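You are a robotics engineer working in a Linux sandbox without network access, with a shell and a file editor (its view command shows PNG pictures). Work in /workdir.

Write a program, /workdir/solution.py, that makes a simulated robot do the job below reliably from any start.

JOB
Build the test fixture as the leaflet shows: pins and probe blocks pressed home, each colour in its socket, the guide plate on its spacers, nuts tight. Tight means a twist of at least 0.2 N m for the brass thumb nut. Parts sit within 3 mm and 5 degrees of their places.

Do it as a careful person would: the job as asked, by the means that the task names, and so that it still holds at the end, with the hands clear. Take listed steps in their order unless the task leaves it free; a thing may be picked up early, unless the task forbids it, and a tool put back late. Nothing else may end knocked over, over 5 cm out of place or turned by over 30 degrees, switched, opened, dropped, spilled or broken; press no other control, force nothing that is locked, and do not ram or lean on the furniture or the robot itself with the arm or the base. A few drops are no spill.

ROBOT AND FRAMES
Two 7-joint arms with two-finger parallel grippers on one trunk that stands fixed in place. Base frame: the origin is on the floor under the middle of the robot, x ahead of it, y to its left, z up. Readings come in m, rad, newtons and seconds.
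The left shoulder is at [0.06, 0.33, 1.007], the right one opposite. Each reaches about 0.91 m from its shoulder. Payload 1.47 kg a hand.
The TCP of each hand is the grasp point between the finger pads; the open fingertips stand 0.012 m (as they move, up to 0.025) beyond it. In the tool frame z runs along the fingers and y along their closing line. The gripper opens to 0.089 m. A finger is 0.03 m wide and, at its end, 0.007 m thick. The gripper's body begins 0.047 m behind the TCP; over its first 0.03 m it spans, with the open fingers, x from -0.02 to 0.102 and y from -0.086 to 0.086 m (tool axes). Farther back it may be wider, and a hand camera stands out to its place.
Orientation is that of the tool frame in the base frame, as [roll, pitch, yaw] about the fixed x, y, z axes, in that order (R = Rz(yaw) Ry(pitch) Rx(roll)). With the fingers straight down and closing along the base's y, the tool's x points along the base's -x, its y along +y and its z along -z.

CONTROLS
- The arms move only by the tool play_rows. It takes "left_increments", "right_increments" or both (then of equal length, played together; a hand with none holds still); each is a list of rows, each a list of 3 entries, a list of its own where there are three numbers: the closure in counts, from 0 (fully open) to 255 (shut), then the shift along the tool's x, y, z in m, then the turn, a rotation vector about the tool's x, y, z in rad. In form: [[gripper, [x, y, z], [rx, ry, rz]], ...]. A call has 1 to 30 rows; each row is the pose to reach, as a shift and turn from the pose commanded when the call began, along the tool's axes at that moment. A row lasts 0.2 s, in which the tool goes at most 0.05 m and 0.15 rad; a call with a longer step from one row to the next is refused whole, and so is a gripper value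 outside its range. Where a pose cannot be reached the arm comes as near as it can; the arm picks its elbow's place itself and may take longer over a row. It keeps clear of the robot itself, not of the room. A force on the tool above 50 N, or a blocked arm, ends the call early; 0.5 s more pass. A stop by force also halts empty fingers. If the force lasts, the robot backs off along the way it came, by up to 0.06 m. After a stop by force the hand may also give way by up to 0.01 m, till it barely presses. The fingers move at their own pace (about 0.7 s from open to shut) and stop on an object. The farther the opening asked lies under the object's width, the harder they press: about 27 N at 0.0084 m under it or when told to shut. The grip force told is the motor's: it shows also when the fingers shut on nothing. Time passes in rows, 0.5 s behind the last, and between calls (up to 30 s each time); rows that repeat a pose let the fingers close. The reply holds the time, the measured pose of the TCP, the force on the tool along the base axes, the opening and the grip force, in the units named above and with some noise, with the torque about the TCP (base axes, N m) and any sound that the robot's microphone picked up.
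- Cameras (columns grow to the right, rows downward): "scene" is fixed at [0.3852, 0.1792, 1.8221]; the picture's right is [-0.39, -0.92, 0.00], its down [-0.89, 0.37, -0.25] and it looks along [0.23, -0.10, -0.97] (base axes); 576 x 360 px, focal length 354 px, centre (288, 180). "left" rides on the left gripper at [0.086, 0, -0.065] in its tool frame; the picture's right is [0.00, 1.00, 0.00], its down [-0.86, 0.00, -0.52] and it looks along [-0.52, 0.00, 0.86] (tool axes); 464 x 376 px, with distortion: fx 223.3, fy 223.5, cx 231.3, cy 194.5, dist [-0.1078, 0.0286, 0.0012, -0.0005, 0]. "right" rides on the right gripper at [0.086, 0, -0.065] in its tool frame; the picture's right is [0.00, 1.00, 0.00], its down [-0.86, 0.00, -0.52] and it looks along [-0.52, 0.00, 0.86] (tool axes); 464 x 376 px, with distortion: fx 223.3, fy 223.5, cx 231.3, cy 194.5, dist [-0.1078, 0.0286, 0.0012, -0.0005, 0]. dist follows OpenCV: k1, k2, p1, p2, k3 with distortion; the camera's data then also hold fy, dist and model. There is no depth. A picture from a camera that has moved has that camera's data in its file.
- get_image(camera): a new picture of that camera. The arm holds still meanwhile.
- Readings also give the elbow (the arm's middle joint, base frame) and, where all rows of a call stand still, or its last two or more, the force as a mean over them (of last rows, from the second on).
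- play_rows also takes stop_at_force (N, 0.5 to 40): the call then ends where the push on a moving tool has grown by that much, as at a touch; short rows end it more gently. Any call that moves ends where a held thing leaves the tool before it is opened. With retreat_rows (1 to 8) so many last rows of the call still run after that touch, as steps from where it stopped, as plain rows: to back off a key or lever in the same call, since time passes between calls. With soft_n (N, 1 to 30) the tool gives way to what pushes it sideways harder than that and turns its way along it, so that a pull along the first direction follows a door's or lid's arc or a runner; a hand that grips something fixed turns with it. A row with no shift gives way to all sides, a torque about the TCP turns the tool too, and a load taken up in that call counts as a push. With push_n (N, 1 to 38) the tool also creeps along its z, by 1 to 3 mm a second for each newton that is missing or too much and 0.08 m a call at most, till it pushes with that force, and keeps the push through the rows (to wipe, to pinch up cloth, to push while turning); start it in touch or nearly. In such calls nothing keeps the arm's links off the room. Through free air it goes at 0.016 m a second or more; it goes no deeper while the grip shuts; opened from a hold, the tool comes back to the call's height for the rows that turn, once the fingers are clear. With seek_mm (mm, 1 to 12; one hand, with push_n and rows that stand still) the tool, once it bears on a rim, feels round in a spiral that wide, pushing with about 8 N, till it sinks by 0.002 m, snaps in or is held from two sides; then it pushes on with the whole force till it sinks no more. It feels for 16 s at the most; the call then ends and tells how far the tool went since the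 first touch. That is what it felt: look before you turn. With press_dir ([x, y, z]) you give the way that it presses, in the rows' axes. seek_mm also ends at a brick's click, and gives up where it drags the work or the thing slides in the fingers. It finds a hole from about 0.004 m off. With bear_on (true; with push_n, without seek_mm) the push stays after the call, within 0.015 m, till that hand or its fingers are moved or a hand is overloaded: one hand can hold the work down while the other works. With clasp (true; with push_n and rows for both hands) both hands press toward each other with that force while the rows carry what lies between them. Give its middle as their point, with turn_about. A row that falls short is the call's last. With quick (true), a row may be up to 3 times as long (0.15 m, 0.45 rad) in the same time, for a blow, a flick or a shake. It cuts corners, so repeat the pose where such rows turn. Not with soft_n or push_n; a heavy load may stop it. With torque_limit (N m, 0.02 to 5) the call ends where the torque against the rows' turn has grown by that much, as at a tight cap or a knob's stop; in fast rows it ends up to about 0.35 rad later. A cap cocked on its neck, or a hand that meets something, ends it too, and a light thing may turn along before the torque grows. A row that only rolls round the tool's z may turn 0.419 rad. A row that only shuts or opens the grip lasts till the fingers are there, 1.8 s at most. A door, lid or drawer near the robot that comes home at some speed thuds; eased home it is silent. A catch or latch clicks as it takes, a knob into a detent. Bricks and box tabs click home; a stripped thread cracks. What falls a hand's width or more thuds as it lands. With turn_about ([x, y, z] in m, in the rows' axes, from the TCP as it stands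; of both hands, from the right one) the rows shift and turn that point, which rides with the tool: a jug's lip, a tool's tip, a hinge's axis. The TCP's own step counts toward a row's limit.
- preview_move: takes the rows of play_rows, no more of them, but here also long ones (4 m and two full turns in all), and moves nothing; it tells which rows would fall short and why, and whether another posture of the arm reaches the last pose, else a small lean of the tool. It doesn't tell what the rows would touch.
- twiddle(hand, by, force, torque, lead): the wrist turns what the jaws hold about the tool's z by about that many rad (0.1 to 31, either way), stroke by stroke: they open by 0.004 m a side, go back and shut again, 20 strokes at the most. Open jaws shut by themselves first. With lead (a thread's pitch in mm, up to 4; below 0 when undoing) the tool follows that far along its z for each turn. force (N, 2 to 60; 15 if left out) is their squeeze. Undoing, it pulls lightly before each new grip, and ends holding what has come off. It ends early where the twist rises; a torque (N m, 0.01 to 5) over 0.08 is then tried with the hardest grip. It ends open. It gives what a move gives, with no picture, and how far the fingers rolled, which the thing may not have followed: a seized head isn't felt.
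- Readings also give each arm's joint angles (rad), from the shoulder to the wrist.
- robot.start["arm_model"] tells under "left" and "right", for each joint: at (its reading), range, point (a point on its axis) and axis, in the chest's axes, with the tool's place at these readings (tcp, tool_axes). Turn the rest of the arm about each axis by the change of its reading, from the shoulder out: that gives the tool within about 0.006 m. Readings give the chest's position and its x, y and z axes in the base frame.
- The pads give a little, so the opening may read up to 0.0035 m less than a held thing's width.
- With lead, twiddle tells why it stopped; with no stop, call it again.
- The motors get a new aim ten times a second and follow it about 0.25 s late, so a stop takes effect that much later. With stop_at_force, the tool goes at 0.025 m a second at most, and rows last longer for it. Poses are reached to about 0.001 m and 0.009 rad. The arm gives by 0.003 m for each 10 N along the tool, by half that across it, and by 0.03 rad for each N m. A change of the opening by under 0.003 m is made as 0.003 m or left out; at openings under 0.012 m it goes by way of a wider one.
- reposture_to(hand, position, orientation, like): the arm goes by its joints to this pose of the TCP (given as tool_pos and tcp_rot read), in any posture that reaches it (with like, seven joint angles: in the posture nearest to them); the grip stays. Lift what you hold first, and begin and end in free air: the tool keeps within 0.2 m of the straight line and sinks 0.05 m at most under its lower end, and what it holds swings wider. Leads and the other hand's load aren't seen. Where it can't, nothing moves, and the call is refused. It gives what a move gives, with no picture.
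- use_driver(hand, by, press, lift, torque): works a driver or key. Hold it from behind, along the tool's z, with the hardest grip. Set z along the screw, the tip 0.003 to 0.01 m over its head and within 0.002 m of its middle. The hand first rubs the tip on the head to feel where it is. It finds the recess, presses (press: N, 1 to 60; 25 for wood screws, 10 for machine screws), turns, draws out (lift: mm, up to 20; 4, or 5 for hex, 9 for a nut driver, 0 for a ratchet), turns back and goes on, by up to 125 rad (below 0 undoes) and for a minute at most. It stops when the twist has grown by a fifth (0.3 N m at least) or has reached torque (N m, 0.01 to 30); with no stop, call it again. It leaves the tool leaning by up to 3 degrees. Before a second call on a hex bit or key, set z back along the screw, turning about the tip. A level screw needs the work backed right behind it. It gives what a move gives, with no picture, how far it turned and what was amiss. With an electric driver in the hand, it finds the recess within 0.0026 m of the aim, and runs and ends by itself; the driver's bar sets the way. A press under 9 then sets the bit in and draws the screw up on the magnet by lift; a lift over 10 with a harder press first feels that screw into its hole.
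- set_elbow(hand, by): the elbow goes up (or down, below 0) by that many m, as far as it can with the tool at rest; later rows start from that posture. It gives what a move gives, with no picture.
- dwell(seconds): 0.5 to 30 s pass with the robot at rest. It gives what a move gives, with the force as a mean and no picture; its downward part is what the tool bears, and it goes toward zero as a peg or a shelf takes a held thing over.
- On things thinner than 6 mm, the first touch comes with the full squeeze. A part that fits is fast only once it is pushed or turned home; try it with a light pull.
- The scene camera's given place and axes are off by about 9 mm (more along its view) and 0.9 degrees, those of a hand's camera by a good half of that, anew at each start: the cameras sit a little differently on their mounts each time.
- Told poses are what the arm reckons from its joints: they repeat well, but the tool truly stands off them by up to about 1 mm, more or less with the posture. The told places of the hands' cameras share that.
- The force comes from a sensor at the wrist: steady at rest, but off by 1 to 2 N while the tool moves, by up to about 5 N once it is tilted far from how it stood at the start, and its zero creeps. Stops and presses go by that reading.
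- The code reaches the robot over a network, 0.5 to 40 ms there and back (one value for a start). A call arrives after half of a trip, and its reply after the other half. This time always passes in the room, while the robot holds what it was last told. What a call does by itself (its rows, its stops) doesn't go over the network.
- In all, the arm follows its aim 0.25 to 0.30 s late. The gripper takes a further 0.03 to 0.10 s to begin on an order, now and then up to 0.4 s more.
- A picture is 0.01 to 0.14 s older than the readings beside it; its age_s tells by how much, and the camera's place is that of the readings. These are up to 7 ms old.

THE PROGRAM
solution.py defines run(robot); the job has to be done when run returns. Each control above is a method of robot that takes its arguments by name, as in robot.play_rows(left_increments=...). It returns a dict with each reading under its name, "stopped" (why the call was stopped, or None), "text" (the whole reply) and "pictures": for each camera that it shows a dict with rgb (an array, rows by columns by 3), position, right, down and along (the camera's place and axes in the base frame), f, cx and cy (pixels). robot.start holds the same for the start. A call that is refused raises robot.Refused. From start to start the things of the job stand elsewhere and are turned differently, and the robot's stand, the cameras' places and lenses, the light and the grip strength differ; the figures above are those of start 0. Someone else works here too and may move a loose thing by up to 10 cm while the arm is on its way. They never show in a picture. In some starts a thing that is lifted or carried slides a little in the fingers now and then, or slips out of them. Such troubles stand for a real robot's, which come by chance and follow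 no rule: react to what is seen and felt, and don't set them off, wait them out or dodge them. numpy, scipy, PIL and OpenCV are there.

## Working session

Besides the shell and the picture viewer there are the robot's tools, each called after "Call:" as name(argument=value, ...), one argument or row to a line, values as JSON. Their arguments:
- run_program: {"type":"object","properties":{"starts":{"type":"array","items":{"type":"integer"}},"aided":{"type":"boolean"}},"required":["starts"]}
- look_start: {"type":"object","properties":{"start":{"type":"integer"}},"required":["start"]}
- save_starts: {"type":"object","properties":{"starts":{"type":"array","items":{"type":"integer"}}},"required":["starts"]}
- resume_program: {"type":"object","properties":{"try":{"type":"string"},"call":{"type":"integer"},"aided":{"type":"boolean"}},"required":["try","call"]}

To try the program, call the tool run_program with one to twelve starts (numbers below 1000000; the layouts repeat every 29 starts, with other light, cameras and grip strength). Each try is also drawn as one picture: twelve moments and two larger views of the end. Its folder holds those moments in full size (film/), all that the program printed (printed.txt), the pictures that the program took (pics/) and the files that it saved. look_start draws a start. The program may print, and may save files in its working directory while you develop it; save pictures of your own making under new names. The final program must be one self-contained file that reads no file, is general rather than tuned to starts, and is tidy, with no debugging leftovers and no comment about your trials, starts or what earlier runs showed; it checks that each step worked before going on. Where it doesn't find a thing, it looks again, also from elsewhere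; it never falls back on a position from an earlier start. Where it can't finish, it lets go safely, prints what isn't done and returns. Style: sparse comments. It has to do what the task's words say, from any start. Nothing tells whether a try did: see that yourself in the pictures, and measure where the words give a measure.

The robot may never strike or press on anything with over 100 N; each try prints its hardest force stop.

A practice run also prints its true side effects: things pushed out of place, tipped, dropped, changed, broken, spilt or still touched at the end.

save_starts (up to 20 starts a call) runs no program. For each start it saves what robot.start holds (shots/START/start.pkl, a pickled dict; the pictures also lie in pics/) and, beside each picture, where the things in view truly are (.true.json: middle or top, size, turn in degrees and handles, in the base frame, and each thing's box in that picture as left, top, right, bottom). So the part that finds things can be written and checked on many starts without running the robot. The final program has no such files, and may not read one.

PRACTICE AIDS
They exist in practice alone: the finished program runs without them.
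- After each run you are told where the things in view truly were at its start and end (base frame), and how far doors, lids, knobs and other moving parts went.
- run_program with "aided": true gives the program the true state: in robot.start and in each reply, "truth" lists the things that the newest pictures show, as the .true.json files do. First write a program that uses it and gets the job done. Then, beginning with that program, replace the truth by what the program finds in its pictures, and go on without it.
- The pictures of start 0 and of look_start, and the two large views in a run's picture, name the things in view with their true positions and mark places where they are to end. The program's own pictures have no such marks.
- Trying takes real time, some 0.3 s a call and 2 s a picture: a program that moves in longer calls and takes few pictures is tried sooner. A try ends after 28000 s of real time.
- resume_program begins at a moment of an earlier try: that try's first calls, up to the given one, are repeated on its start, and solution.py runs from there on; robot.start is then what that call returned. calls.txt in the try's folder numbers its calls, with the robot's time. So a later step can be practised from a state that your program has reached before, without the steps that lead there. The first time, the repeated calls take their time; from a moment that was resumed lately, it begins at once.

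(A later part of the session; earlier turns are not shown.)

```bash
cd /workdir && cat src/f_parts.py src/g_survey.py
```

```text
class Form:
    """A kind of part. Its z axis points up when it is fitted; `order` is its symmetry about that axis."""

    def __init__(self, prisms, enough, order=24, shiny=False, reversible=False, marks=(), step=1.5, handle=0):
        self.enough, self.square, self.reversible = enough, order < 24, reversible
        self.shape, self.sketch = Shape(prisms, step, marks), Shape(prisms, step + 1, marks, shiny)
        self.skin, self.hull = self.shape.skin(4 * MM), self.shape.skin(13 * MM)
        self.handle, self.half = self.shape.middle[handle], self.shape.half[handle]
        self.foot, self.head = -self.skin[:, 2].min(), self.skin[:, 2].max()
        self.emphasis = np.array([2 if shiny else 1, 1])
        self.turns = motion(0, np.arange(order)[:, None] * 2 * np.pi / order * UP)


BLOCK = Form([box(0, 0, 9, 9, -8, 8), box(0, 0, 6, 6, -16, -8)]
             + [rod(x, y, 0.9, 8, 23) for x, y in grid((-4.5, 4.5), (-4.5, 4.5))], 0.25, order=4)
PIN = Form([rod(0, 0, 7, -7, 7), rod(0, 0, 2.9, -16.2, -7), rod(0, 0, 2.1, 7, 28.2)], 0.15, shiny=True)
SPACER = Form([rod(0, 0, 8.7, -16, 16, 4.5)], 0.4, reversible=True)
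NUT = Form([rod(0, 0, 12.6, -8, 8, 4)], 0.38, reversible=True)
PLATE = Form([box(0, 0, 70, 105, 0, 6), rod(0, 92, 8.9, 6, 28), rod(0, -92, 8.9, 6, 28)], 0.4, order=2, step=4, handle=1,
             marks=[rod(x, y, radius, 6, 6) for places, radius in ((SOCKETS, 8.3), (STUDS, 4.8), (BUSHES, 3.5))
                    for x, y in places])
COLOURS = 'blue', 'red', 'yellow'
FORMS = {'pin': PIN, 'blue block': BLOCK, 'red block': BLOCK, 'yellow block': BLOCK, 'spacer': SPACER, 'nut': NUT,
         'plate': PLATE, 'unknown': NUT}


class Part:
    def __init__(self, name, pose, share=0.0, merit=0.0):
        self.name, self.pose, self.share, self.merit = name, pose, share, merit
        self.form = FORMS[name]
        self.shape = self.form.shape
        self.sure = self.fresh = False

    @property
    def place(self):
        return self.pose[:3, 3]


def hues(colours):
    red, green, blue = np.moveaxis(colours / (colours.max(-1, keepdims=True) + 10), -1, 0)
    return {'red': red - np.maximum(green, blue), 'green': green - np.maximum(red, blue),
            'blue': blue - np.maximum(red, green), 'yellow': np.minimum(red, green) - blue}


def named(form, pose, views):
    """What a part of this form is called, going by its colour; None where the colour rules it out."""
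    inside = carry(pose, grid(*[(-0.55, 0, 0.55)] * 3) * form.half)
    colours = np.concatenate([sample(view.rgb, view.project(inside)) for view in views])
    tones = {name: np.median(tone) for name, tone in hues(colours).items()}
    colour = max(COLOURS, key=tones.get)
    if form is BLOCK:
        return colour + ' block' if tones[colour] > 0.25 else None
    if form is NUT:
        return 'nut' if tones['yellow'] > 0.15 else None
    return None if tones[colour] > 0.3 else 'pin' if form is PIN else 'spacer'


class Evidence:
    """The edges around a spot in a few views, with those of known bodies toned down."""

    def __init__(self, spot, masks, solids):
        self.spot, self.views, self.solids = spot, list(masks), solids
        self.narrow = [view.soft * (1 - np.float32(0.65) * mask) for view, mask in masks.items()]
        self.wide = [blur(field, 0.35 / np.linalg.norm(view.eye - spot)) for view, field in zip(self.views, self.narrow)]

    def support(self, form, poses, fields):
        """For poses close to the first: how many pixels of edge across and along the form are confirmed, and of how many."""
        found = length = 0.0
        for view, field in zip(self.views, fields):
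            lines = view.outline(form.sketch, poses[0], self.solids)
            kinds = np.eye(2)[np.int32(np.abs(lines[:, 0, 2] - lines[:, 1, 2]) > 1e-5)]
            middles, normals, lengths = view.trace(carry(poses, lines.reshape(-1, 3)).reshape(len(poses), -1, 2, 3))
            found, length = found + view.response(field, middles, normals) * lengths @ kinds, length + lengths @ kinds
        return found, length

    def merits(self, form, poses, fields):
        found, length = self.support(form, poses, fields)
        return (found - 0.08 * length) @ form.emphasis

    def rate(self, form, pose):
        """The share of edges confirmed, held down by the weaker of the two kinds, and a merit to compare forms by."""
        found, length = np.array(self.support(form, pose[None], self.narrow))[:, 0]
        share = (found.sum() / (length.sum() + 10) + ((found + 2) / (length + 10)).min()) / 2
        return share, found.sum() - 0.2 * length.sum()

    def guesses(self, form, terrain):
        """Resting poses near the spot, the most promising first."""
        yaws = np.arange(0, 180 if form.reversible else 360, 20)
        angles = [grid(yaws[:5 if form.square else 1], [0], [0]), grid(yaws, [65, 95] if form.square else [90], [0])]
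        places, found = self.spot + np.r_[[0 * UP], level_shifts(18, 3)], []
        for turn in Rotation.from_euler('ZYZ', np.concatenate(angles), degrees=True).as_rotvec():
            poses = terrain.rested(shifted(motion(0, turn), places), form.hull)
            merits = self.merits(form, poses, self.wide)
            found.append((merits.max(), poses[merits.argmax()]))
        return [pose for _, pose in sorted(found, key=lambda f: -f[0])]

    def refine(self, form, pose, spread, terrain=None, axes=np.eye(6)):
        """Tries poses at random around the best so far; with a terrain they rest on it."""
        def tried(trials):
            trials = trials @ axes
            if not form.square:
                trials[:, 3:] -= np.outer(trials[:, 3:] @ pose[:3, 2], pose[:3, 2])
            poses = nudged(pose, trials)
            return poses if terrain is None else shifted(terrain.rested(poses, form.skin), trials[:, :3] * UP)
        random, mean = np.random.default_rng(0), np.zeros(6)
        for fields in [self.wide] * 3 + [self.narrow] * 4:
            trials = mean + np.r_[[0 * mean], random.standard_normal((100, 6))] * spread
            best = trials[np.argsort(-self.merits(form, tried(trials), fields))[:10]]
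            mean, spread = best.mean(0), 0.8 * best.std(0) + 0.2 * spread
        return tried(mean[None])[0]

    def resting(self, form, guess, terrain):
        """The better of a level and a leaning pose near the guess."""
        leant = self.refine(form, guess, spread_of(2.5, 0.7, 13, 8), terrain)
        level = self.refine(form, levelled(form, leant), spread_of(1.5, 0.3, 0, 4), terrain)
        return level if self.rate(form, level)[1] > 0.9 * self.rate(form, leant)[1] else leant

    def identify(self, terrain, hints):
        """The part that explains these edges best, if any does well enough. Hints need not rest on the terrain."""
        parts = [self.part(hint.form, self.refine(hint.form, hint.pose, spread_of(1.5, 2.5, 6, 6))) for hint in hints]
        for form in (BLOCK, NUT, SPACER, PIN):
            if any(named(form, motion(self.spot + shift), self.views) for shift in level_shifts(18, 6)):
                guesses = [guess for guess in self.guesses(form, terrain)[:6] if named(form, guess, self.views)]
                parts += [self.part(form, self.resting(form, guess, terrain)) for guess in guesses[:3]]
        return max(filter(None, parts), key=lambda part: part.merit, default=None)

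    def part(self, form, pose):
        name, (share, merit) = named(form, pose, self.views), self.rate(form, pose)
        return Part(name, pose, share, merit) if name and share > form.enough else None


def levelled(form, pose):
    """The nearest pose in which the part stands or lies flat."""
    axis = pose[:3, 2]
    if abs(axis[2]) > 0.75:
        return frame(unit(pose[:3, 0] * [1, 1, 0]), UP * np.sign(axis[2]), pose[:3, 3])
    return frame(UP, unit(axis * [1, 1, 0]), pose[:3, 3])


def knottiness(view, mask):
    """How much the edges outside the mask look like small things rather than lines."""
    field = view.soft * (1 - mask)
    strength = np.linalg.norm(field, axis=-1)
    return blur(strength ** 2, 4) - np.linalg.norm(blur(field * strength[..., None], 4), axis=-1)


def detect(views, points, terrain, bodies, hints=()):
    """Parts at the hints and over the points that the bodies do not account for, and the spots that remain unclear."""
    masks = {view: view.accounted(bodies + [(view.fingers, view.carrier)]) for view in views}
    solids = [(Shape(shape.prisms[:1], 500), pose) for shape, pose in bodies if shape in (FIXTURE, PLATE.shape)]
    points = np.vstack([hint.place for hint in hints] + [points])
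    pixels = {view: view.project(points) for view in views}
    weights = {view: view.shows(points, solids, 8) * (0.25 / np.linalg.norm(points - view.eye, axis=1)) ** 4 for view in views}
    knots = {view: sample(knottiness(view, masks[view]), pixels[view]) for view in views}
    parts, untried = [], np.ones(len(points))
    while len(parts) < 70:
        signs = sum(weights[view] * knots[view] for view in views) / (sum(weights.values()) + 0.1)
        signs[:len(hints)] = 9
        index = (signs * untried).argmax()
        if signs[index] * untried[index] < 0.12:
            break
        spot = points[index]
        near = [view for view in sorted(views, key=lambda v: -weights[v][index])[:3] if weights[view][index]]
        evidence = Evidence(spot, {view: masks[view] for view in near}, solids)
        part = evidence.identify(terrain, hints[index:index + 1]) if near else None
        log(f'      spot {signs[index]:.2f}', ((spot - bodies[0][1][:3, 3]) * 1e3).round(), part and (part.name, round(part.share, 2)))
        untried[np.linalg.norm(points - spot, axis=1) < (8 if part else 18) * MM] = 0
        parts.append(part or Part('unknown', motion(spot)))
        for view in views:
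            if part and view.shows(part.place[None], border=-30)[0]:
                masks[view] |= view.accounted([(part.shape, part.pose)])
                knots[view] = sample(knottiness(view, masks[view]), pixels[view])
    return parts
def top_view(view, corner, cells):
    """The picture as it falls on a level grid; cells that it does not cover are black."""
    points = grid(np.arange(cells[0]) * CELL, np.arange(cells[1]) * CELL, [0.0]) + corner
    return (sample(view.rgb, view.project(points)) * view.shows(points)[:, None]).reshape(*cells, 3)


def find_deck(view):
    """Where a level rectangle of the deck's size and tint stands out most from its surroundings."""
    corner = np.array([0.2, -0.7, DECK_HEIGHT])
    tints = hues(top_view(view, corner, (230, 350)))['yellow'].clip(0, 0.3)
    offsets, best = level_shifts(160, CELL / MM), []
    for yaw in np.arange(-30, 31, 3) * DEG:
        beyond = (np.abs(carry(motion(0, -yaw * UP), offsets)) - FIXTURE.half[0]).max(1).reshape(81, 81)
        rim = (beyond > 0) & (beyond < 20 * MM)
        scores = cv2.filter2D(tints, -1, ((beyond <= 0) / (beyond <= 0).sum() - rim / rim.sum()).astype(np.float32))
        cell = np.unravel_index(scores.argmax(), scores.shape)
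        best.append((scores.max(), motion(corner + np.array([*cell, 0]) * CELL, yaw * UP)))
    score, pose = max(best, key=lambda b: b[0])
    return pose if score > 0.04 else None


def turned(pose, degrees):
    return [nudged(pose, np.r_[0, 0, 0, 0, 0, yaw * DEG]) for yaw in degrees]


def locate(shape, guess, view, search, turn=0, step=2.5):
    """Where the view shows a shape that is within so many mm and degrees of the guess."""
    shifts = level_shifts(search, step, np.linspace(-1, 1, 7) * min(search, 15))
    found = slide(shape, turned(guess, np.arange(-turn, turn + 1, 2)), view, shifts)
    return fit(shape, found, [view], (5, 4, 3, 2), spread_of(3, 5, 1, 2))


def calibrate(views, bodies, mount, spread):
    """The mount of the camera that took the views and the poses of the bodies in them, adjusted together."""
    values = np.zeros((1 + len(bodies)) * 6)
    spread = np.r_[spread_of(6, 8, 0.7, 0.7), np.tile(spread, len(bodies))]
    shapes, poses = zip(*bodies)

    def unpacked(trial):
        return mount @ motion(trial[:3], trial[3:6]), [nudged(pose, by) for pose, by in zip(poses, trial[6:].reshape(-1, 6))]
    for reach, slacks in ((3, (20, 5, 2)), (3, (1,)), (2, (0.7,)), (1, (0.5,)), (1, (0.5,))):
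        placed = list(zip(shapes, unpacked(values)[1]))
        seen = [(k, Sighting(view, *body, reach, placed)) for view in views for k, body in enumerate(placed)]
        weights = np.concatenate([s.weights for _, s in seen])

        def misfit(trial):
            camera, moved = unpacked(trial)
            return np.concatenate([s.misfit(moved[k], s.view.carrier @ camera) for k, s in seen]), weights
        for slack in slacks:
            values = adjust(misfit, values, spread, slack)
        for view in views:
            view.mount = unpacked(values)[0]
    return unpacked(values)


def align(view, pose, seen):
    """Moves the view's camera on its mount so that what it saw in one pose lies in the other."""
    view.mount = inverse(view.carrier) @ pose @ inverse(seen) @ view.pose


def green_patches(view, kit, height):
    """Poses of the large green patches in the view, y along their length, supposing they lie at this height."""
    corner = kit[:3, 3] + [-0.3, -0.6, height * MM]
    green = cv2.morphologyEx(np.uint8(hues(top_view(view, corner, (200, 300)))['green'] > 0.08), cv2.MORPH_CLOSE, np.ones((5, 5)))
    count, labels = cv2.connectedComponents(green)
    poses = []
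    for cells in sorted((np.argwhere(labels == k) for k in range(1, count)), key=len, reverse=True):
        if len(cells) > 120:
            middle, sides, turn = cv2.minAreaRect(cells.astype(np.int32))
            poses.append(motion(corner + np.r_[middle, 0] * CELL, (turn + 90 * (sides[0] > sides[1])) * DEG * UP))
    return poses


def find_plate(views, kit):
    for view in views:
        for patch in green_patches(view, kit, RAIL_TOP + 6):
            pose = locate(PLATE.shape, shifted(patch, -6 * MM * UP), view, 15, 4)
            pose = fit(PLATE.shape, pose, views, (4, 3, 2, 1), spread_of(2, 3, 1.5, 1))
            share, length = agreement(PLATE.shape, pose, views)
            log('   plate', ((pose - kit)[:3, 3] * 1e3).round(1), twist(pose).round(3), round(share, 2), round(length))
            if share > PLATE.enough and length > 400:
                return Part('plate', pose, share)
    return None


def read_leaflet(view, kit):
    """The pose of the leaflet's drawing from above, and the colour that it shows for each socket."""
    dots = np.c_[SOCKETS, np.zeros(9)][:, None] * PANEL_SCALE * MM + level_shifts(1.2, 1.2)
    for patch in green_patches(view, kit, TABLE + PANEL_HEIGHT):
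        guesses = turned(motion(patch[:3, 3], -LEAFLET_LEAN * Y), range(-48, 49, 6))
        pose = fit(PANEL, slide(PANEL, guesses, view, level_shifts(16, 2)), [view], (4, 2, 1), spread_of(5, 1, 0.3, 5))
        if view.shows(carry(pose, PANEL.corners[0])).all() and agreement(PANEL, pose, [view])[0] > 0.45:
            tones = hues(sample(view.rgb, view.project(carry(pose, dots))).mean(1))
            names = [max(tones, key=lambda name: tones[name][k]) for k in range(9)]
            if all(names.count(name) == 3 for name in COLOURS):
                return pose, names
    return None


def find_clutter(views, kit, leaflet):
    """Assumed heights of whatever large things hide the table from all views, and the cells that are clear."""
    corner = kit[:3, 3] + [*Terrain.CORNER, TABLE * MM]
    bare = np.zeros([round(side * MM / CELL) for side in Terrain.SIZE], np.uint8)
    for view in views:
        colours = top_view(view, corner, bare.shape)
        blue = blur((colours[..., 2] - colours[..., 0]) / (colours.max(-1) + 20), 0.8)
        bare |= blue > max(0.6 * np.percentile(blue, 98), 0.15)

    def cells_of(shape, pose):
        outline = np.round((carry(pose, shape.corners.reshape(-1, 3)) - corner)[:, 1::-1] / CELL).astype(np.int32)
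        return cv2.dilate(cv2.fillConvexPoly(0 * bare, cv2.convexHull(outline), 1), np.ones((5, 5)))
    bare |= cells_of(TRAY, kit)
    front = np.argmax(np.r_[0, np.maximum.accumulate(np.where(bare[:, 60:-60].mean(1) > 0.3, 0, np.arange(len(bare))))][:100])
    hidden = 1 - bare
    hidden[:front + 2] = 0
    hidden = cv2.morphologyEx(hidden, cv2.MORPH_OPEN, cv2.getStructuringElement(cv2.MORPH_ELLIPSE, (13, 13)))
    clear = 1 - cv2.dilate(hidden, np.ones((5, 5)))
    clear[:max(front - 2, 0)] = 0
    if leaflet is not None:
        hidden &= 1 - cv2.dilate(cells_of(LEAFLET, leaflet), np.ones((7, 7)))
    return cv2.resize(np.float32(cv2.dilate(hidden, np.ones((3, 3)))) * 0.08, Terrain.SIZE[::-1], interpolation=cv2.INTER_NEAREST), clear
```

```bash
cd /workdir && cat src/h_scene.py src/i_plan.py
```

```text
class Unfinished(Exception):
    pass


def apart(a, b):
    return np.linalg.norm((a - b)[..., :2], axis=-1)


class Scene:
    """What is known of the bench, and the looks that keep it up to date."""

    def __init__(self, robot):
        self.robot, self.arms = robot, [Arm(robot, 'left'), Arm(robot, 'right')]
        self.fixture = self.tray = motion([0.6, 0, DECK_HEIGHT])
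        self.leaflet = self.colours = self.clutter = self.clear = None
        self.loose, self.fitted = [], []

    def at(self, x, y, z):
        return self.fixture @ motion(np.array([x, y, z]) * MM)

    def bodies(self, without=()):
        large = [(FIXTURE, self.fixture), (TRAY, self.tray)] + [(LEAFLET, self.leaflet)] * (self.leaflet is not None)
        return large + [(part.shape, part.pose) for part in self.loose + self.fitted if part not in without]

    def terrain(self, without=()):
        return Terrain(self.tray, self.bodies(without), self.clutter)

    def park(self, arm):
        if not arm.parked:
            arm.travel(shifted(leaning(-UP, arm.side * 0.8), arm.shoulder + [0.17, arm.side * 0.17, 0.05]), self.terrain())
            arm.parked = True

    def use(self, arm):
        for other in self.arms:
            if other is not arm:
                self.park(other)

    def look_at(self, arms, target, span, **wishes):
        """Takes a picture of the target with the arm that is placed best, and returns that arm and its view."""
        terrain = self.terrain()
        options = [(*arm.vantage(target, span, terrain, **wishes), arm) for arm in arms]
        cost, pose, arm = min(options, key=lambda option: option[0] + 1.5 * option[2].parked)
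        if cost < HOPELESS:
            self.use(arm)
            arm.travel(pose, terrain, None if len(arm.load) else STROKE)
        return arm, arm.look()

    def look_twice(self, target, span):
        arm, first = self.look_at(self.arms, target, span, aside=0.35)
        return [first, self.look_at([arm], target, span, sight=target - first.eye, aside=0.7)[1]]

    def overview(self):
        for arm in sorted(self.arms, key=lambda a: -a.side * a.pose[1, 3]):
            self.park(arm)
        picture = self.robot.get_image(camera='scene')['pictures']['scene']
        return View(picture, camera_pose(picture), np.eye(4))

    def sweep(self, arm, spun=1):
        places = [(self.tray @ motion(np.array([x, arm.side * y, BOARD]) * MM))[:3, 3] for x, y, _ in SWEEP]
        return [self.look_at([arm], place, 0.26, spin=spun * row[2])[1] for place, row in zip(places, SWEEP)]

    def acquaint(self, arm):
        """Calibrates the arm's camera on the fixture and sweeps its half of the tray; None where they disagree."""
        told, views = arm.mount, []
        for span, aside, spin in ((0.26, 0, -1.7), (0.22, 0.6, -1.7), (0.22, 0.6, 0), (0.22, 0.6, 1.7)):
            search, turn = (20, 0) if views else (55, 6)
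            views.append(self.look_at([arm], self.fixture[:3, 3], span, aside=aside, spin=spin)[1])
            align(views[-1], self.fixture, locate(FIXTURE, self.fixture, views[-1], search, turn))
            arm.mount, (self.fixture,) = calibrate(views, [(FIXTURE, self.fixture)], told, spread_of(search - 5, 8, 0, 4))
            self.tray = self.fixture
        log('   acquaint', arm.name, self.fixture[:3, 3], [round(agreement(FIXTURE, self.fixture, [view])[0], 2) for view in views])
        if min(agreement(FIXTURE, self.fixture, [view])[0] for view in views) < 0.42:
            arm.mount = told
            return None
        views += self.sweep(arm)
        arm.mount, (self.fixture, self.tray) = calibrate(views, self.bodies()[:2], arm.mount, spread_of(3, 3, 0, 1))
        return views

    def find_kit(self, wide):
        """Finds the fixture and the tray, brings both arms into agreement on them and returns all views taken."""
        left, right = self.arms
        for attempt in range(5):
            view = self.look_at([self.arms[attempt % 2]], self.tray[:3, 3], 0.4)[1] if attempt > 1 else wide
            guess = find_deck(view)
            if guess is None:
                continue
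            self.fixture = self.tray = guess
            first = self.acquaint(left)
            kit = self.fixture, self.tray
            second = first and self.acquaint(right)
            if second:
                offset = (kit[0] - self.fixture)[:3, 3]
                right.correct(offset)
                for view in second:
                    view.carrier = shifted(view.carrier, offset)
                self.fixture, self.tray = kit
                return first + second
        raise Unfinished('the fixture was not found')

    def find_leaflet(self, views):
        def looks():
            yield from views[::-1]
            for y in (-80, -220, 60, -20, 200):
                yield self.look_at(self.arms, self.at(200, y, -20)[:3, 3], 0.33, sight=np.array([0.6, 0, -0.8]))[1]
        readings = []
        for reading in filter(None, (read_leaflet(view, self.tray) for view in looks())):
            self.leaflet, self.colours = reading
            if self.colours in readings:
                break
            readings.append(self.colours)
        if not readings:
            raise Unfinished('the leaflet could not be read')

    def survey(self):
        wide = self.overview()
        views = self.find_kit(wide)
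        align(wide, self.fixture, locate(FIXTURE, self.fixture, wide, 55, 4))
        calibrate([wide], self.bodies()[:2], wide.mount, spread_of(0, 0, 0, 0))
        self.find_leaflet(views)
        self.clutter, self.clear = find_clutter([wide] + views, self.tray, self.leaflet)
        self.loose = list(filter(None, [find_plate([wide] + views[4:10], self.tray)]))
        self.recognise(views, self.tray[:3, 3], 0.6)

    def recognise(self, views, spot, radius, close=False):
        """Renews what is known of the small loose parts around the spot."""
        small = [part for part in self.loose if part.form is not PLATE]
        near = [part for part in small if apart(part.place, spot) < radius + 10 * MM and (close or not part.sure)]
        ground = Terrain(self.tray, self.bodies(small))
        points = np.argwhere(self.clear) * CELL + ground.origin
        points = points[(apart(points, spot[:2]) < radius) & (points[:, 0] < self.tray[0, 3] + 0.28)]
        points = np.c_[points, ground.height(points, -20) + 10 * MM]
        points = points[ground.height(points, 8) < self.fixture[2, 3] + 0.065]
        found = detect(views, points, ground, self.bodies(near), [part for part in near if part.sure])
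        for part in found:
            part.sure = part.fresh = close and part.share > 0.21
        found = [part for part in found if part.sure or not close]
        for part in near:
            shown = apart(part.place, spot) < radius - 10 * MM and any(view.shows(part.place[None])[0] for view in views)
            if shown or any(apart(part.place, other.place) < 15 * MM for other in found):
                self.loose.remove(part)
        self.loose += found
        log('   seen', [(p.name, ((p.place - self.fixture[:3, 3]) * 1e3).round().tolist(), round(float(p.share), 2)) for p in found if p.share])

    def examine(self, part):
        if part.form is not PLATE:
            self.recognise(self.look_twice(part.place, 0.14), part.place, 45 * MM, close=True)
            return
        found = find_plate(self.look_twice(part.place, 0.27), self.tray)
        self.loose.remove(part)
        if found:
            found.sure = found.fresh = True
            self.loose.append(found)

    def search_around(self, spot):
        """Looks for a part that has fallen or been moved."""
        spot = np.r_[spot[:2], self.terrain().height(spot, -20)]
        self.recognise(self.look_twice(spot, 0.25), spot, 0.135)

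    def search_again(self, name, spun):
        views = [view for arm in sorted(self.arms, key=lambda a: a.parked) for view in self.sweep(arm, spun)]
        if name == 'plate':
            self.loose += filter(None, [find_plate(views, self.tray)])
            return
        for part in self.loose:
            part.sure = False
        self.recognise(views, self.tray[:3, 3], 0.6)

    def promise(self, part, name, goal):
        """How good a lead this is for a part of that name that is wanted at the goal."""
        outside = (np.abs(carry(inverse(self.tray), part.place)[0] - TRAY.middle[0]) - TRAY.half[0])[:2].max()
        likely = min(part.share / part.form.enough, 1.5) / 4 + 0.2 * part.sure - 3 * max(outside - 15 * MM, 0)
        return (part.name == name) * (1 + part.fresh - 0.6 * apart(part.place, goal)) + likely

    def find(self, name, goal):
        """A loose part of this name that has just been seen from close by."""
        for spun in (-1, 1, -2, None):
            for _ in range(14):
                leads = [part for part in self.loose if part.name == name or not part.sure and name != 'plate' != part.name]
                lead = max(leads, key=lambda part: self.promise(part, name, goal), default=None)
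                if lead is None or self.promise(lead, name, goal) < -0.15:
                    break
                if lead.fresh:
                    return lead
                self.examine(lead)
                if lead in self.loose:
                    self.loose.remove(lead)
            if spun:
                self.search_again(name, spun)
        raise Unfinished(f'no loose {name} was found')

    def confirm(self, part, view, spread=spread_of(1.5, 0.2, 1, 3)):
        """The part as the view shows it near its supposed pose, or None where it is not there."""
        bodies = self.bodies([part])
        if view.shows(carry(part.pose, part.form.hull), bodies).mean() < 0.25:
            return part
        evidence = Evidence(part.place, {view: 0}, bodies)
        pose = evidence.refine(part.form, part.pose, spread)
        share = evidence.rate(part.form, pose)[0]
        keep('confirm', view, part, bodies)
        log('   confirm', part.name, ((pose - part.pose)[:3, 3] * 1e3).round(1), (twist(pose @ inverse(part.pose)) / DEG).round(1), round(share, 2))
        return Part(part.name, pose, share) if share > part.form.enough else None

    def follow_fixture(self, arm, view, held):
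        """The fixture as this view shows it. Where it has been shifted, all that is on it goes along."""
        bodies = self.bodies() + held
        seen = fit(FIXTURE, self.fixture, [view], (6, 4, 2, 1), spread_of(2, 0.4, 0, 0.7), bodies)
        share, length = agreement(FIXTURE, seen, [view], bodies)
        log('   fixture', ((seen - self.fixture)[:3, 3] * 1e3).round(1), (twist(seen) / DEG).round(2), round(share, 2), round(length))
        if length < 800:
            return self.fixture
        if share < 0.3:
            view = self.look_at([arm], self.fixture[:3, 3], 0.28, aside=0.3)[1]
            seen = locate(FIXTURE, self.fixture, view, 110, 20, 5)
            if agreement(FIXTURE, seen, [view], self.bodies()[2:])[0] < 0.3:
                return self.fixture
        change = seen @ inverse(self.fixture)
        if apart(carry(change, carry(self.fixture, FIXTURE.corners[0])), carry(self.fixture, FIXTURE.corners[0])).max() > 3 * MM:
            for part in self.fitted + [part for part in self.loose if part.place[2] > self.fixture[2, 3]]:
                part.pose = change @ part.pose
            self.fixture = seen
        return seen
# For each form in its seat: its height over the deck and how far it sinks in (mm), the push (N), the tool's lean (degrees).
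SEATS = {PIN: (17, 9, 20, 16), BLOCK: (16, 8, 20, 16), SPACER: (16, STUD_TOP, 5, 46), PLATE: (32, 20, 8, 16), NUT: (53, 7, 5, 46)}


def about(axis, degrees):
    return motion(0, np.multiply.outer(degrees, axis) * DEG)


def hold_at(width, pitch, across, deep):
    """The tool closing along y, pitched from straight down, with its tip so many mm past the origin."""
    return about(Y, pitch) @ frame(X, -UP) @ motion(np.multiply.outer(across * MM, X) + np.multiply.outer(deep * MM - fingertip(width), UP))


@cache
def holds_of(form, endwise):
    """Poses of the tool in the part's frame that grip it by its sides or its ends, their costs, and the width gripped."""
    if endwise:
        stations, width = motion((form.head - form.foot) / 2 * UP, np.pi / 2 * X)[None], form.head + form.foot
        contact, least, gain = level_shifts(1, 1)[:, [0, 2, 1]], 0.99, 1
    else:
        stations, width = form.turns @ motion(form.handle), 2 * form.half[1]
        contact = grid(np.linspace(-0.95, 0.95, 12) if form is BLOCK else [0], [0], np.linspace(-0.95, 0.95, 20)) * form.half
        least, gain = 0.15 if form is BLOCK else 0.45, max(form.half[2] / (11 * MM), 1)
    pitch, across, deep = grid(np.r_[-180:180:10, -15, -5, 5, 15], np.arange(-12, 13, 4), np.r_[-5:8:1.5, 9, 12]).T
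    holds, tip = hold_at(width, pitch, across, deep), fingertip(width)
    pads = carry(inverse(holds), contact)
    cover = gain * ((np.abs(pads[..., 0]) < 13.5 * MM) & (pads[..., 2] < tip - 1.4 * MM)).mean(1)
    costs = 4 * (1 - cover).clip(0) ** 2 + 0.5 * (across / 12) ** 2 + 0.1 * (5 - deep).clip(0) * (gain == 1)
    good = cover > least
    if form is PLATE:
        good &= carry(holds, grid((-15 * MM, 15 * MM), [0], [tip]))[..., 2].min(1) > 1.5 * MM - form.half[2]
        stations = np.concatenate([stations, stations @ about(UP, 180)])
    return (stations[:, None] @ holds[good]).reshape(-1, 4, 4), np.tile(costs[good], len(stations)), width


def crowding(terrain, tools, opening):
    """0 where the hand has ample room, growing as it has less, and HOPELESS where it has too little."""
    fingers, body = hand_skin(opening, 4)
    costs = np.zeros(len(tools))
    for points, margin, least, ample, weight in ((fingers[::11], 2, 1.2, 2, 0), (body[::11], 6, 5, 6, 0), (body, 6, 5, 15, 1),
                                                 (fingers, 2, 1.2, 2.5, 0.3), (fingers[::2], 4, -99, 0, 0.6)):
        for some in np.array_split(np.flatnonzero(costs < HOPELESS), len(tools) // 400 + 1):
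            gap = terrain.gap(tools[some], points, margin) / MM
            costs[some] += HOPELESS * (gap < least) + weight * ((ample - gap) / min(ample - least, 10)).clip(0, 1)
    return costs


def way_back(tools):
    """The direction between the pads that is nearest to upright."""
    return unit(UP - tools[..., :3, 1] * tools[..., 2:3, 1])


class Berth:
    """Poses in which a part can be put down, and what each costs until the part is home."""

    def __init__(self, poses, sink=0, force=0, lean=92, home=False):
        self.poses, self.costs = poses, np.zeros(len(poses))
        self.sink, self.force, self.lean, self.home = sink * MM, force, lean * DEG, home

    def efforts(self, arm, holds):
        """The costs of putting the part down with each hold in each pose, room aside."""
        tools = self.poses @ holds[:, None]
        lean = angle(tools[..., :3, 2], -UP)
        costs = np.full(lean.shape, float(HOPELESS))
        costs[lean < self.lean] = arm.strain(tools[lean < self.lean])
        return costs + self.costs + self.home * (lean / self.lean) ** 2


class Plan:
    """The cheapest next move that brings a part nearer to its seat: onto it, upright onto the deck, or onto the tray."""

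    def __init__(self, scene, part, seat, failures=0):
        self.scene, self.part, self.form, self.seat, self.terrain = scene, part, part.form, seat, scene.terrain([part])
        self.whim, self.mood = min(0.7 * failures, 4), np.random.default_rng(failures).normal(size=12) * np.tile([2, 2, 4, 60], 3)
        self.turns = np.concatenate([self.form.turns @ about(X, flip) for flip in (0, 180)[:1 + self.form.reversible]])
        height, *fitting = SEATS[self.form]
        self.berths = [Berth(scene.at(*seat, height) @ self.turns, *fitting, home=True)]
        self.later = [] if self.form is PLATE else [(3, self.sites), (7, self.spots)]
        self.cost = HOPELESS / 2
        self.arm = self.hold = self.width = self.opening = self.berth = self.target = self.shove = None

    def sites(self):
        scene, form = self.scene, self.form
        if form is PIN:
            taken = np.array([other.place for other in scene.loose + scene.fitted if other is not self.part] + [0 * UP])
            sites = [scene.at(*bush, SEATS[PIN][0] + 4.5) for bush in BUSHES]
            return Berth(np.reshape([site @ self.turns for site in sites if apart(site[:3, 3], taken).min() > 12 * MM], (-1, 4, 4)), 4.5, 6)
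        sites = [scene.at(*site, form.foot / MM) for site in SITES]
        turns = about(UP, np.arange(0, 360, 15)) if form is BLOCK else self.turns
        return Berth(np.reshape([site @ turns for site in sites if self.terrain.gap(site, form.hull, 6) > -MM], (-1, 4, 4)))

    def spots(self):
        now = shifted(self.part.pose, -self.part.place)
        rest = min(levelled(self.form, now) @ self.form.turns, key=lambda pose: distance(pose, now))
        if self.form is PIN and rest[2, 2] > 0.5:
            rest = frame(UP, X)
        spots = carry(self.scene.tray, grid(np.arange(-150, 115, 20), np.arange(-335, 340, 20), [BOARD]) * MM)
        spots = spots[self.terrain.height(spots, 22) < spots[:, 2] + MM]
        crowded = sum(self.terrain.height(spots, margin) > spots[:, 2] + MM for margin in (30, 45))
        chosen = []
        for spot in spots[np.argsort(crowded + 3 * apart(spots, self.scene.at(-100, 0, 0)[:3, 3]))]:
            if len(chosen) < 24 and all(apart(spot, other) > 35 * MM for other in chosen):
                chosen.append(spot)
        poses = shifted(about(UP, np.arange(0, 360, 20)) @ rest, np.reshape(chosen, (-1, 1, 3))).reshape(-1, 4, 4)
        berth = Berth(self.terrain.rested(poses, self.form.skin), lean=55)
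        berth.costs += 2
        return berth

    def onward(self, poses):
        """For each resting pose, the cost of the easiest move on to one of the berths known so far."""
        width = 2 * self.form.half[1]
        usual = hold_at(width, np.array([0, 10, -10, -80, -90]), np.array([0, 0, 0, 4, 12]), np.array([5, 4, 4, 4, 4]))
        holds = (self.form.turns[:, None] @ usual).reshape(-1, 4, 4)
        tools = poses @ holds[:, None]
        level = (tools[..., 2, 2] < -0.93) & (np.abs(tools[..., 2, 1]) < 0.13)
        room, costs = crowding(self.terrain, tools[level], width + 12 * MM), []
        used = level.any(1)
        for arm, berth in product(self.scene.arms, self.berths):
            taking = np.full(level.shape, float(HOPELESS))
            taking[level] = room + arm.strain(tools[level])
            putting = berth.efforts(arm, holds[used])
            putting[putting < 12] += self.room((berth.poses @ holds[used, None])[putting < 12], width)
            costs.append((taking[used] + putting.min(1)[:, None]).min(0))
        return 3 + np.min(costs, 0)

    def room(self, tools, width):
        """The crowding of the hand as it puts the part down and lets go."""
        return 0.7 * sum(crowding(self.terrain, tools, width + more * MM) for more in (0, 8))

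    def each_berth(self, floor):
        """The berths that could still beat the best move so far; the dearer ones are worked out when needed."""
        yield from self.berths
        while self.later and self.later[0][0] + floor < self.cost:
            berth = self.later.pop(0)[1]()
            if len(berth.poses):
                berth.costs += self.onward(berth.poses).clip(max=25)
                self.berths.append(berth)
                yield berth

    def consider(self, takings, holds, width, openings, failures=()):
        """Pairs the holds, at their costs for each arm, with the poses of all berths and keeps the best pair."""
        for berth in self.each_berth(min(taking.min() for taking in takings.values())):
            count = len(berth.poses)
            doubt = sum(2.5 * (distance(berth.poses, failed) < 0.5) + 2 * (apart(berth.poses[:, :3, 3], failed[:3, 3]) < 10 * MM)
                        for failed in failures)
            for arm, taking in takings.items():
                usable = np.argsort(taking)[:min((taking + berth.costs.min() < self.cost).sum(), 120000 // count)]
                cameras = (self.part.pose @ holds[usable, None])[..., :3, 0], (berth.poses @ holds[usable, None])[..., :3, 0]
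                totals = (taking[usable, None] + berth.efforts(arm, holds[usable]) + doubt + 0.15 * angle(*cameras)).ravel()

                def surcharge(some):
                    return self.room(berth.poses[some % count] @ holds[usable[some // count]], width)
                cost, best = cheapest(np.where(totals < self.cost, totals, HOPELESS), surcharge)
                if cost < self.cost:
                    self.cost, self.arm, self.berth, self.target = cost, arm, berth, berth.poses[best % count]
                    self.hold, self.opening, self.width = holds[usable[best // count]], openings[usable[best // count]], width

    def pickings(self, endwise):
        """The holds that there is room for where the part lies, their costs, the width and the openings to come with."""
        holds, costs, width = holds_of(self.form, endwise)
        tools = self.part.pose @ holds
        costs = costs + 6 * tools[:, 2, 1] ** 2 + HOPELESS * ((tools[:, 2, 2] > -0.55) | (np.abs(tools[:, 2, 1]) > 0.6))
        costs[costs < HOPELESS] += crowding(self.terrain, tools[costs < HOPELESS], width) / 2
        holds, tools, costs = (each[costs < HOPELESS / 2] for each in (holds, tools, costs))
        openings = width + np.array([12, 6]) * MM
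        room = np.array([crowding(self.terrain, tools, opening) for opening in openings]) + [[0], [0.8]]
        askew = np.abs(tools[:, 2, 1]) > 0.1
        room[:, askew] += crowding(self.terrain, shifted(tools[askew], 15 * MM * way_back(tools[askew])), openings[1]) / 2
        return holds, costs + room.min(0), width, openings[room.argmin(0)]

    def takings(self, holds, costs):
        """What the holds cost each arm. After failures a whim is added, so that something else is tried."""
        costs = costs + self.whim * (1 + np.sin(holds[:, :3].reshape(-1, 12) @ self.mood))
        return {arm: costs + 0.7 * arm.parked + arm.strain(self.part.pose @ holds) for arm in self.scene.arms}

    def consider_shoves(self):
        """Fingers set loosely round the top of a part that is hemmed in, and a shift that takes it into the open."""
        width = 2 * self.form.half[1]
        pitch, across, deep, shift = grid(np.arange(-180, 180, 10), (-6, 0, 6), np.arange(-4, 2), (-24, -16, -10, 10, 16, 24)).T
        holds = (self.form.turns[:, None] @ hold_at(width, pitch, across, deep)).reshape(-1, 4, 4)
        tools = self.part.pose @ holds
        level = (tools[:, 2, 2] < -0.85) & (np.abs(tools[:, 2, 1]) < 0.14)
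        deep, shift = (np.tile(each, len(self.form.turns))[level] for each in (deep, shift))
        holds, tools = holds[level], tools[level]
        shifts = unit(tools[:, :3, 1] * [1, 1, 0]) * shift[:, None] * MM

        def surcharge(some):
            lower = shifts[some] * 0.8 + np.outer(deep[some] - 3, UP) * MM
            gaps = [self.terrain.gap(shifted(self.part.pose, share * shifts[some]), self.form.skin, 0) for share in (0, 0.5, 1)]
            room = crowding(self.terrain, tools[some], width + 6 * MM) + crowding(self.terrain, shifted(tools[some], shifts[some]), width + 6 * MM)
            return room + crowding(self.terrain, shifted(tools[some], lower), width + 8 * MM).clip(max=12) + HOPELESS * (np.min(gaps, 0) < gaps[0] - 2 * MM)
        for arm, taking in self.takings(holds, 17 - 0.6 * deep + 0.04 * np.abs(shift)).items():
            cost, best = cheapest(taking, surcharge)
            if cost < self.cost:
                self.cost, self.arm, self.hold, self.opening, self.shove = cost, arm, holds[best], width + 6 * MM, shifts[best]

    def choose(self):
        for endwise, floor in ((False, 0), (True, 8 if self.form is BLOCK else 4))[:1 if self.form is PLATE else 2]:
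            if floor < self.cost:
                holds, costs, width, openings = self.pickings(endwise)
                if len(holds):
                    self.consider(self.takings(holds, costs + floor), holds, width, openings)
        if self.cost > 18 and self.form is not PLATE:
            self.consider_shoves()
        return self.arm is not None
```

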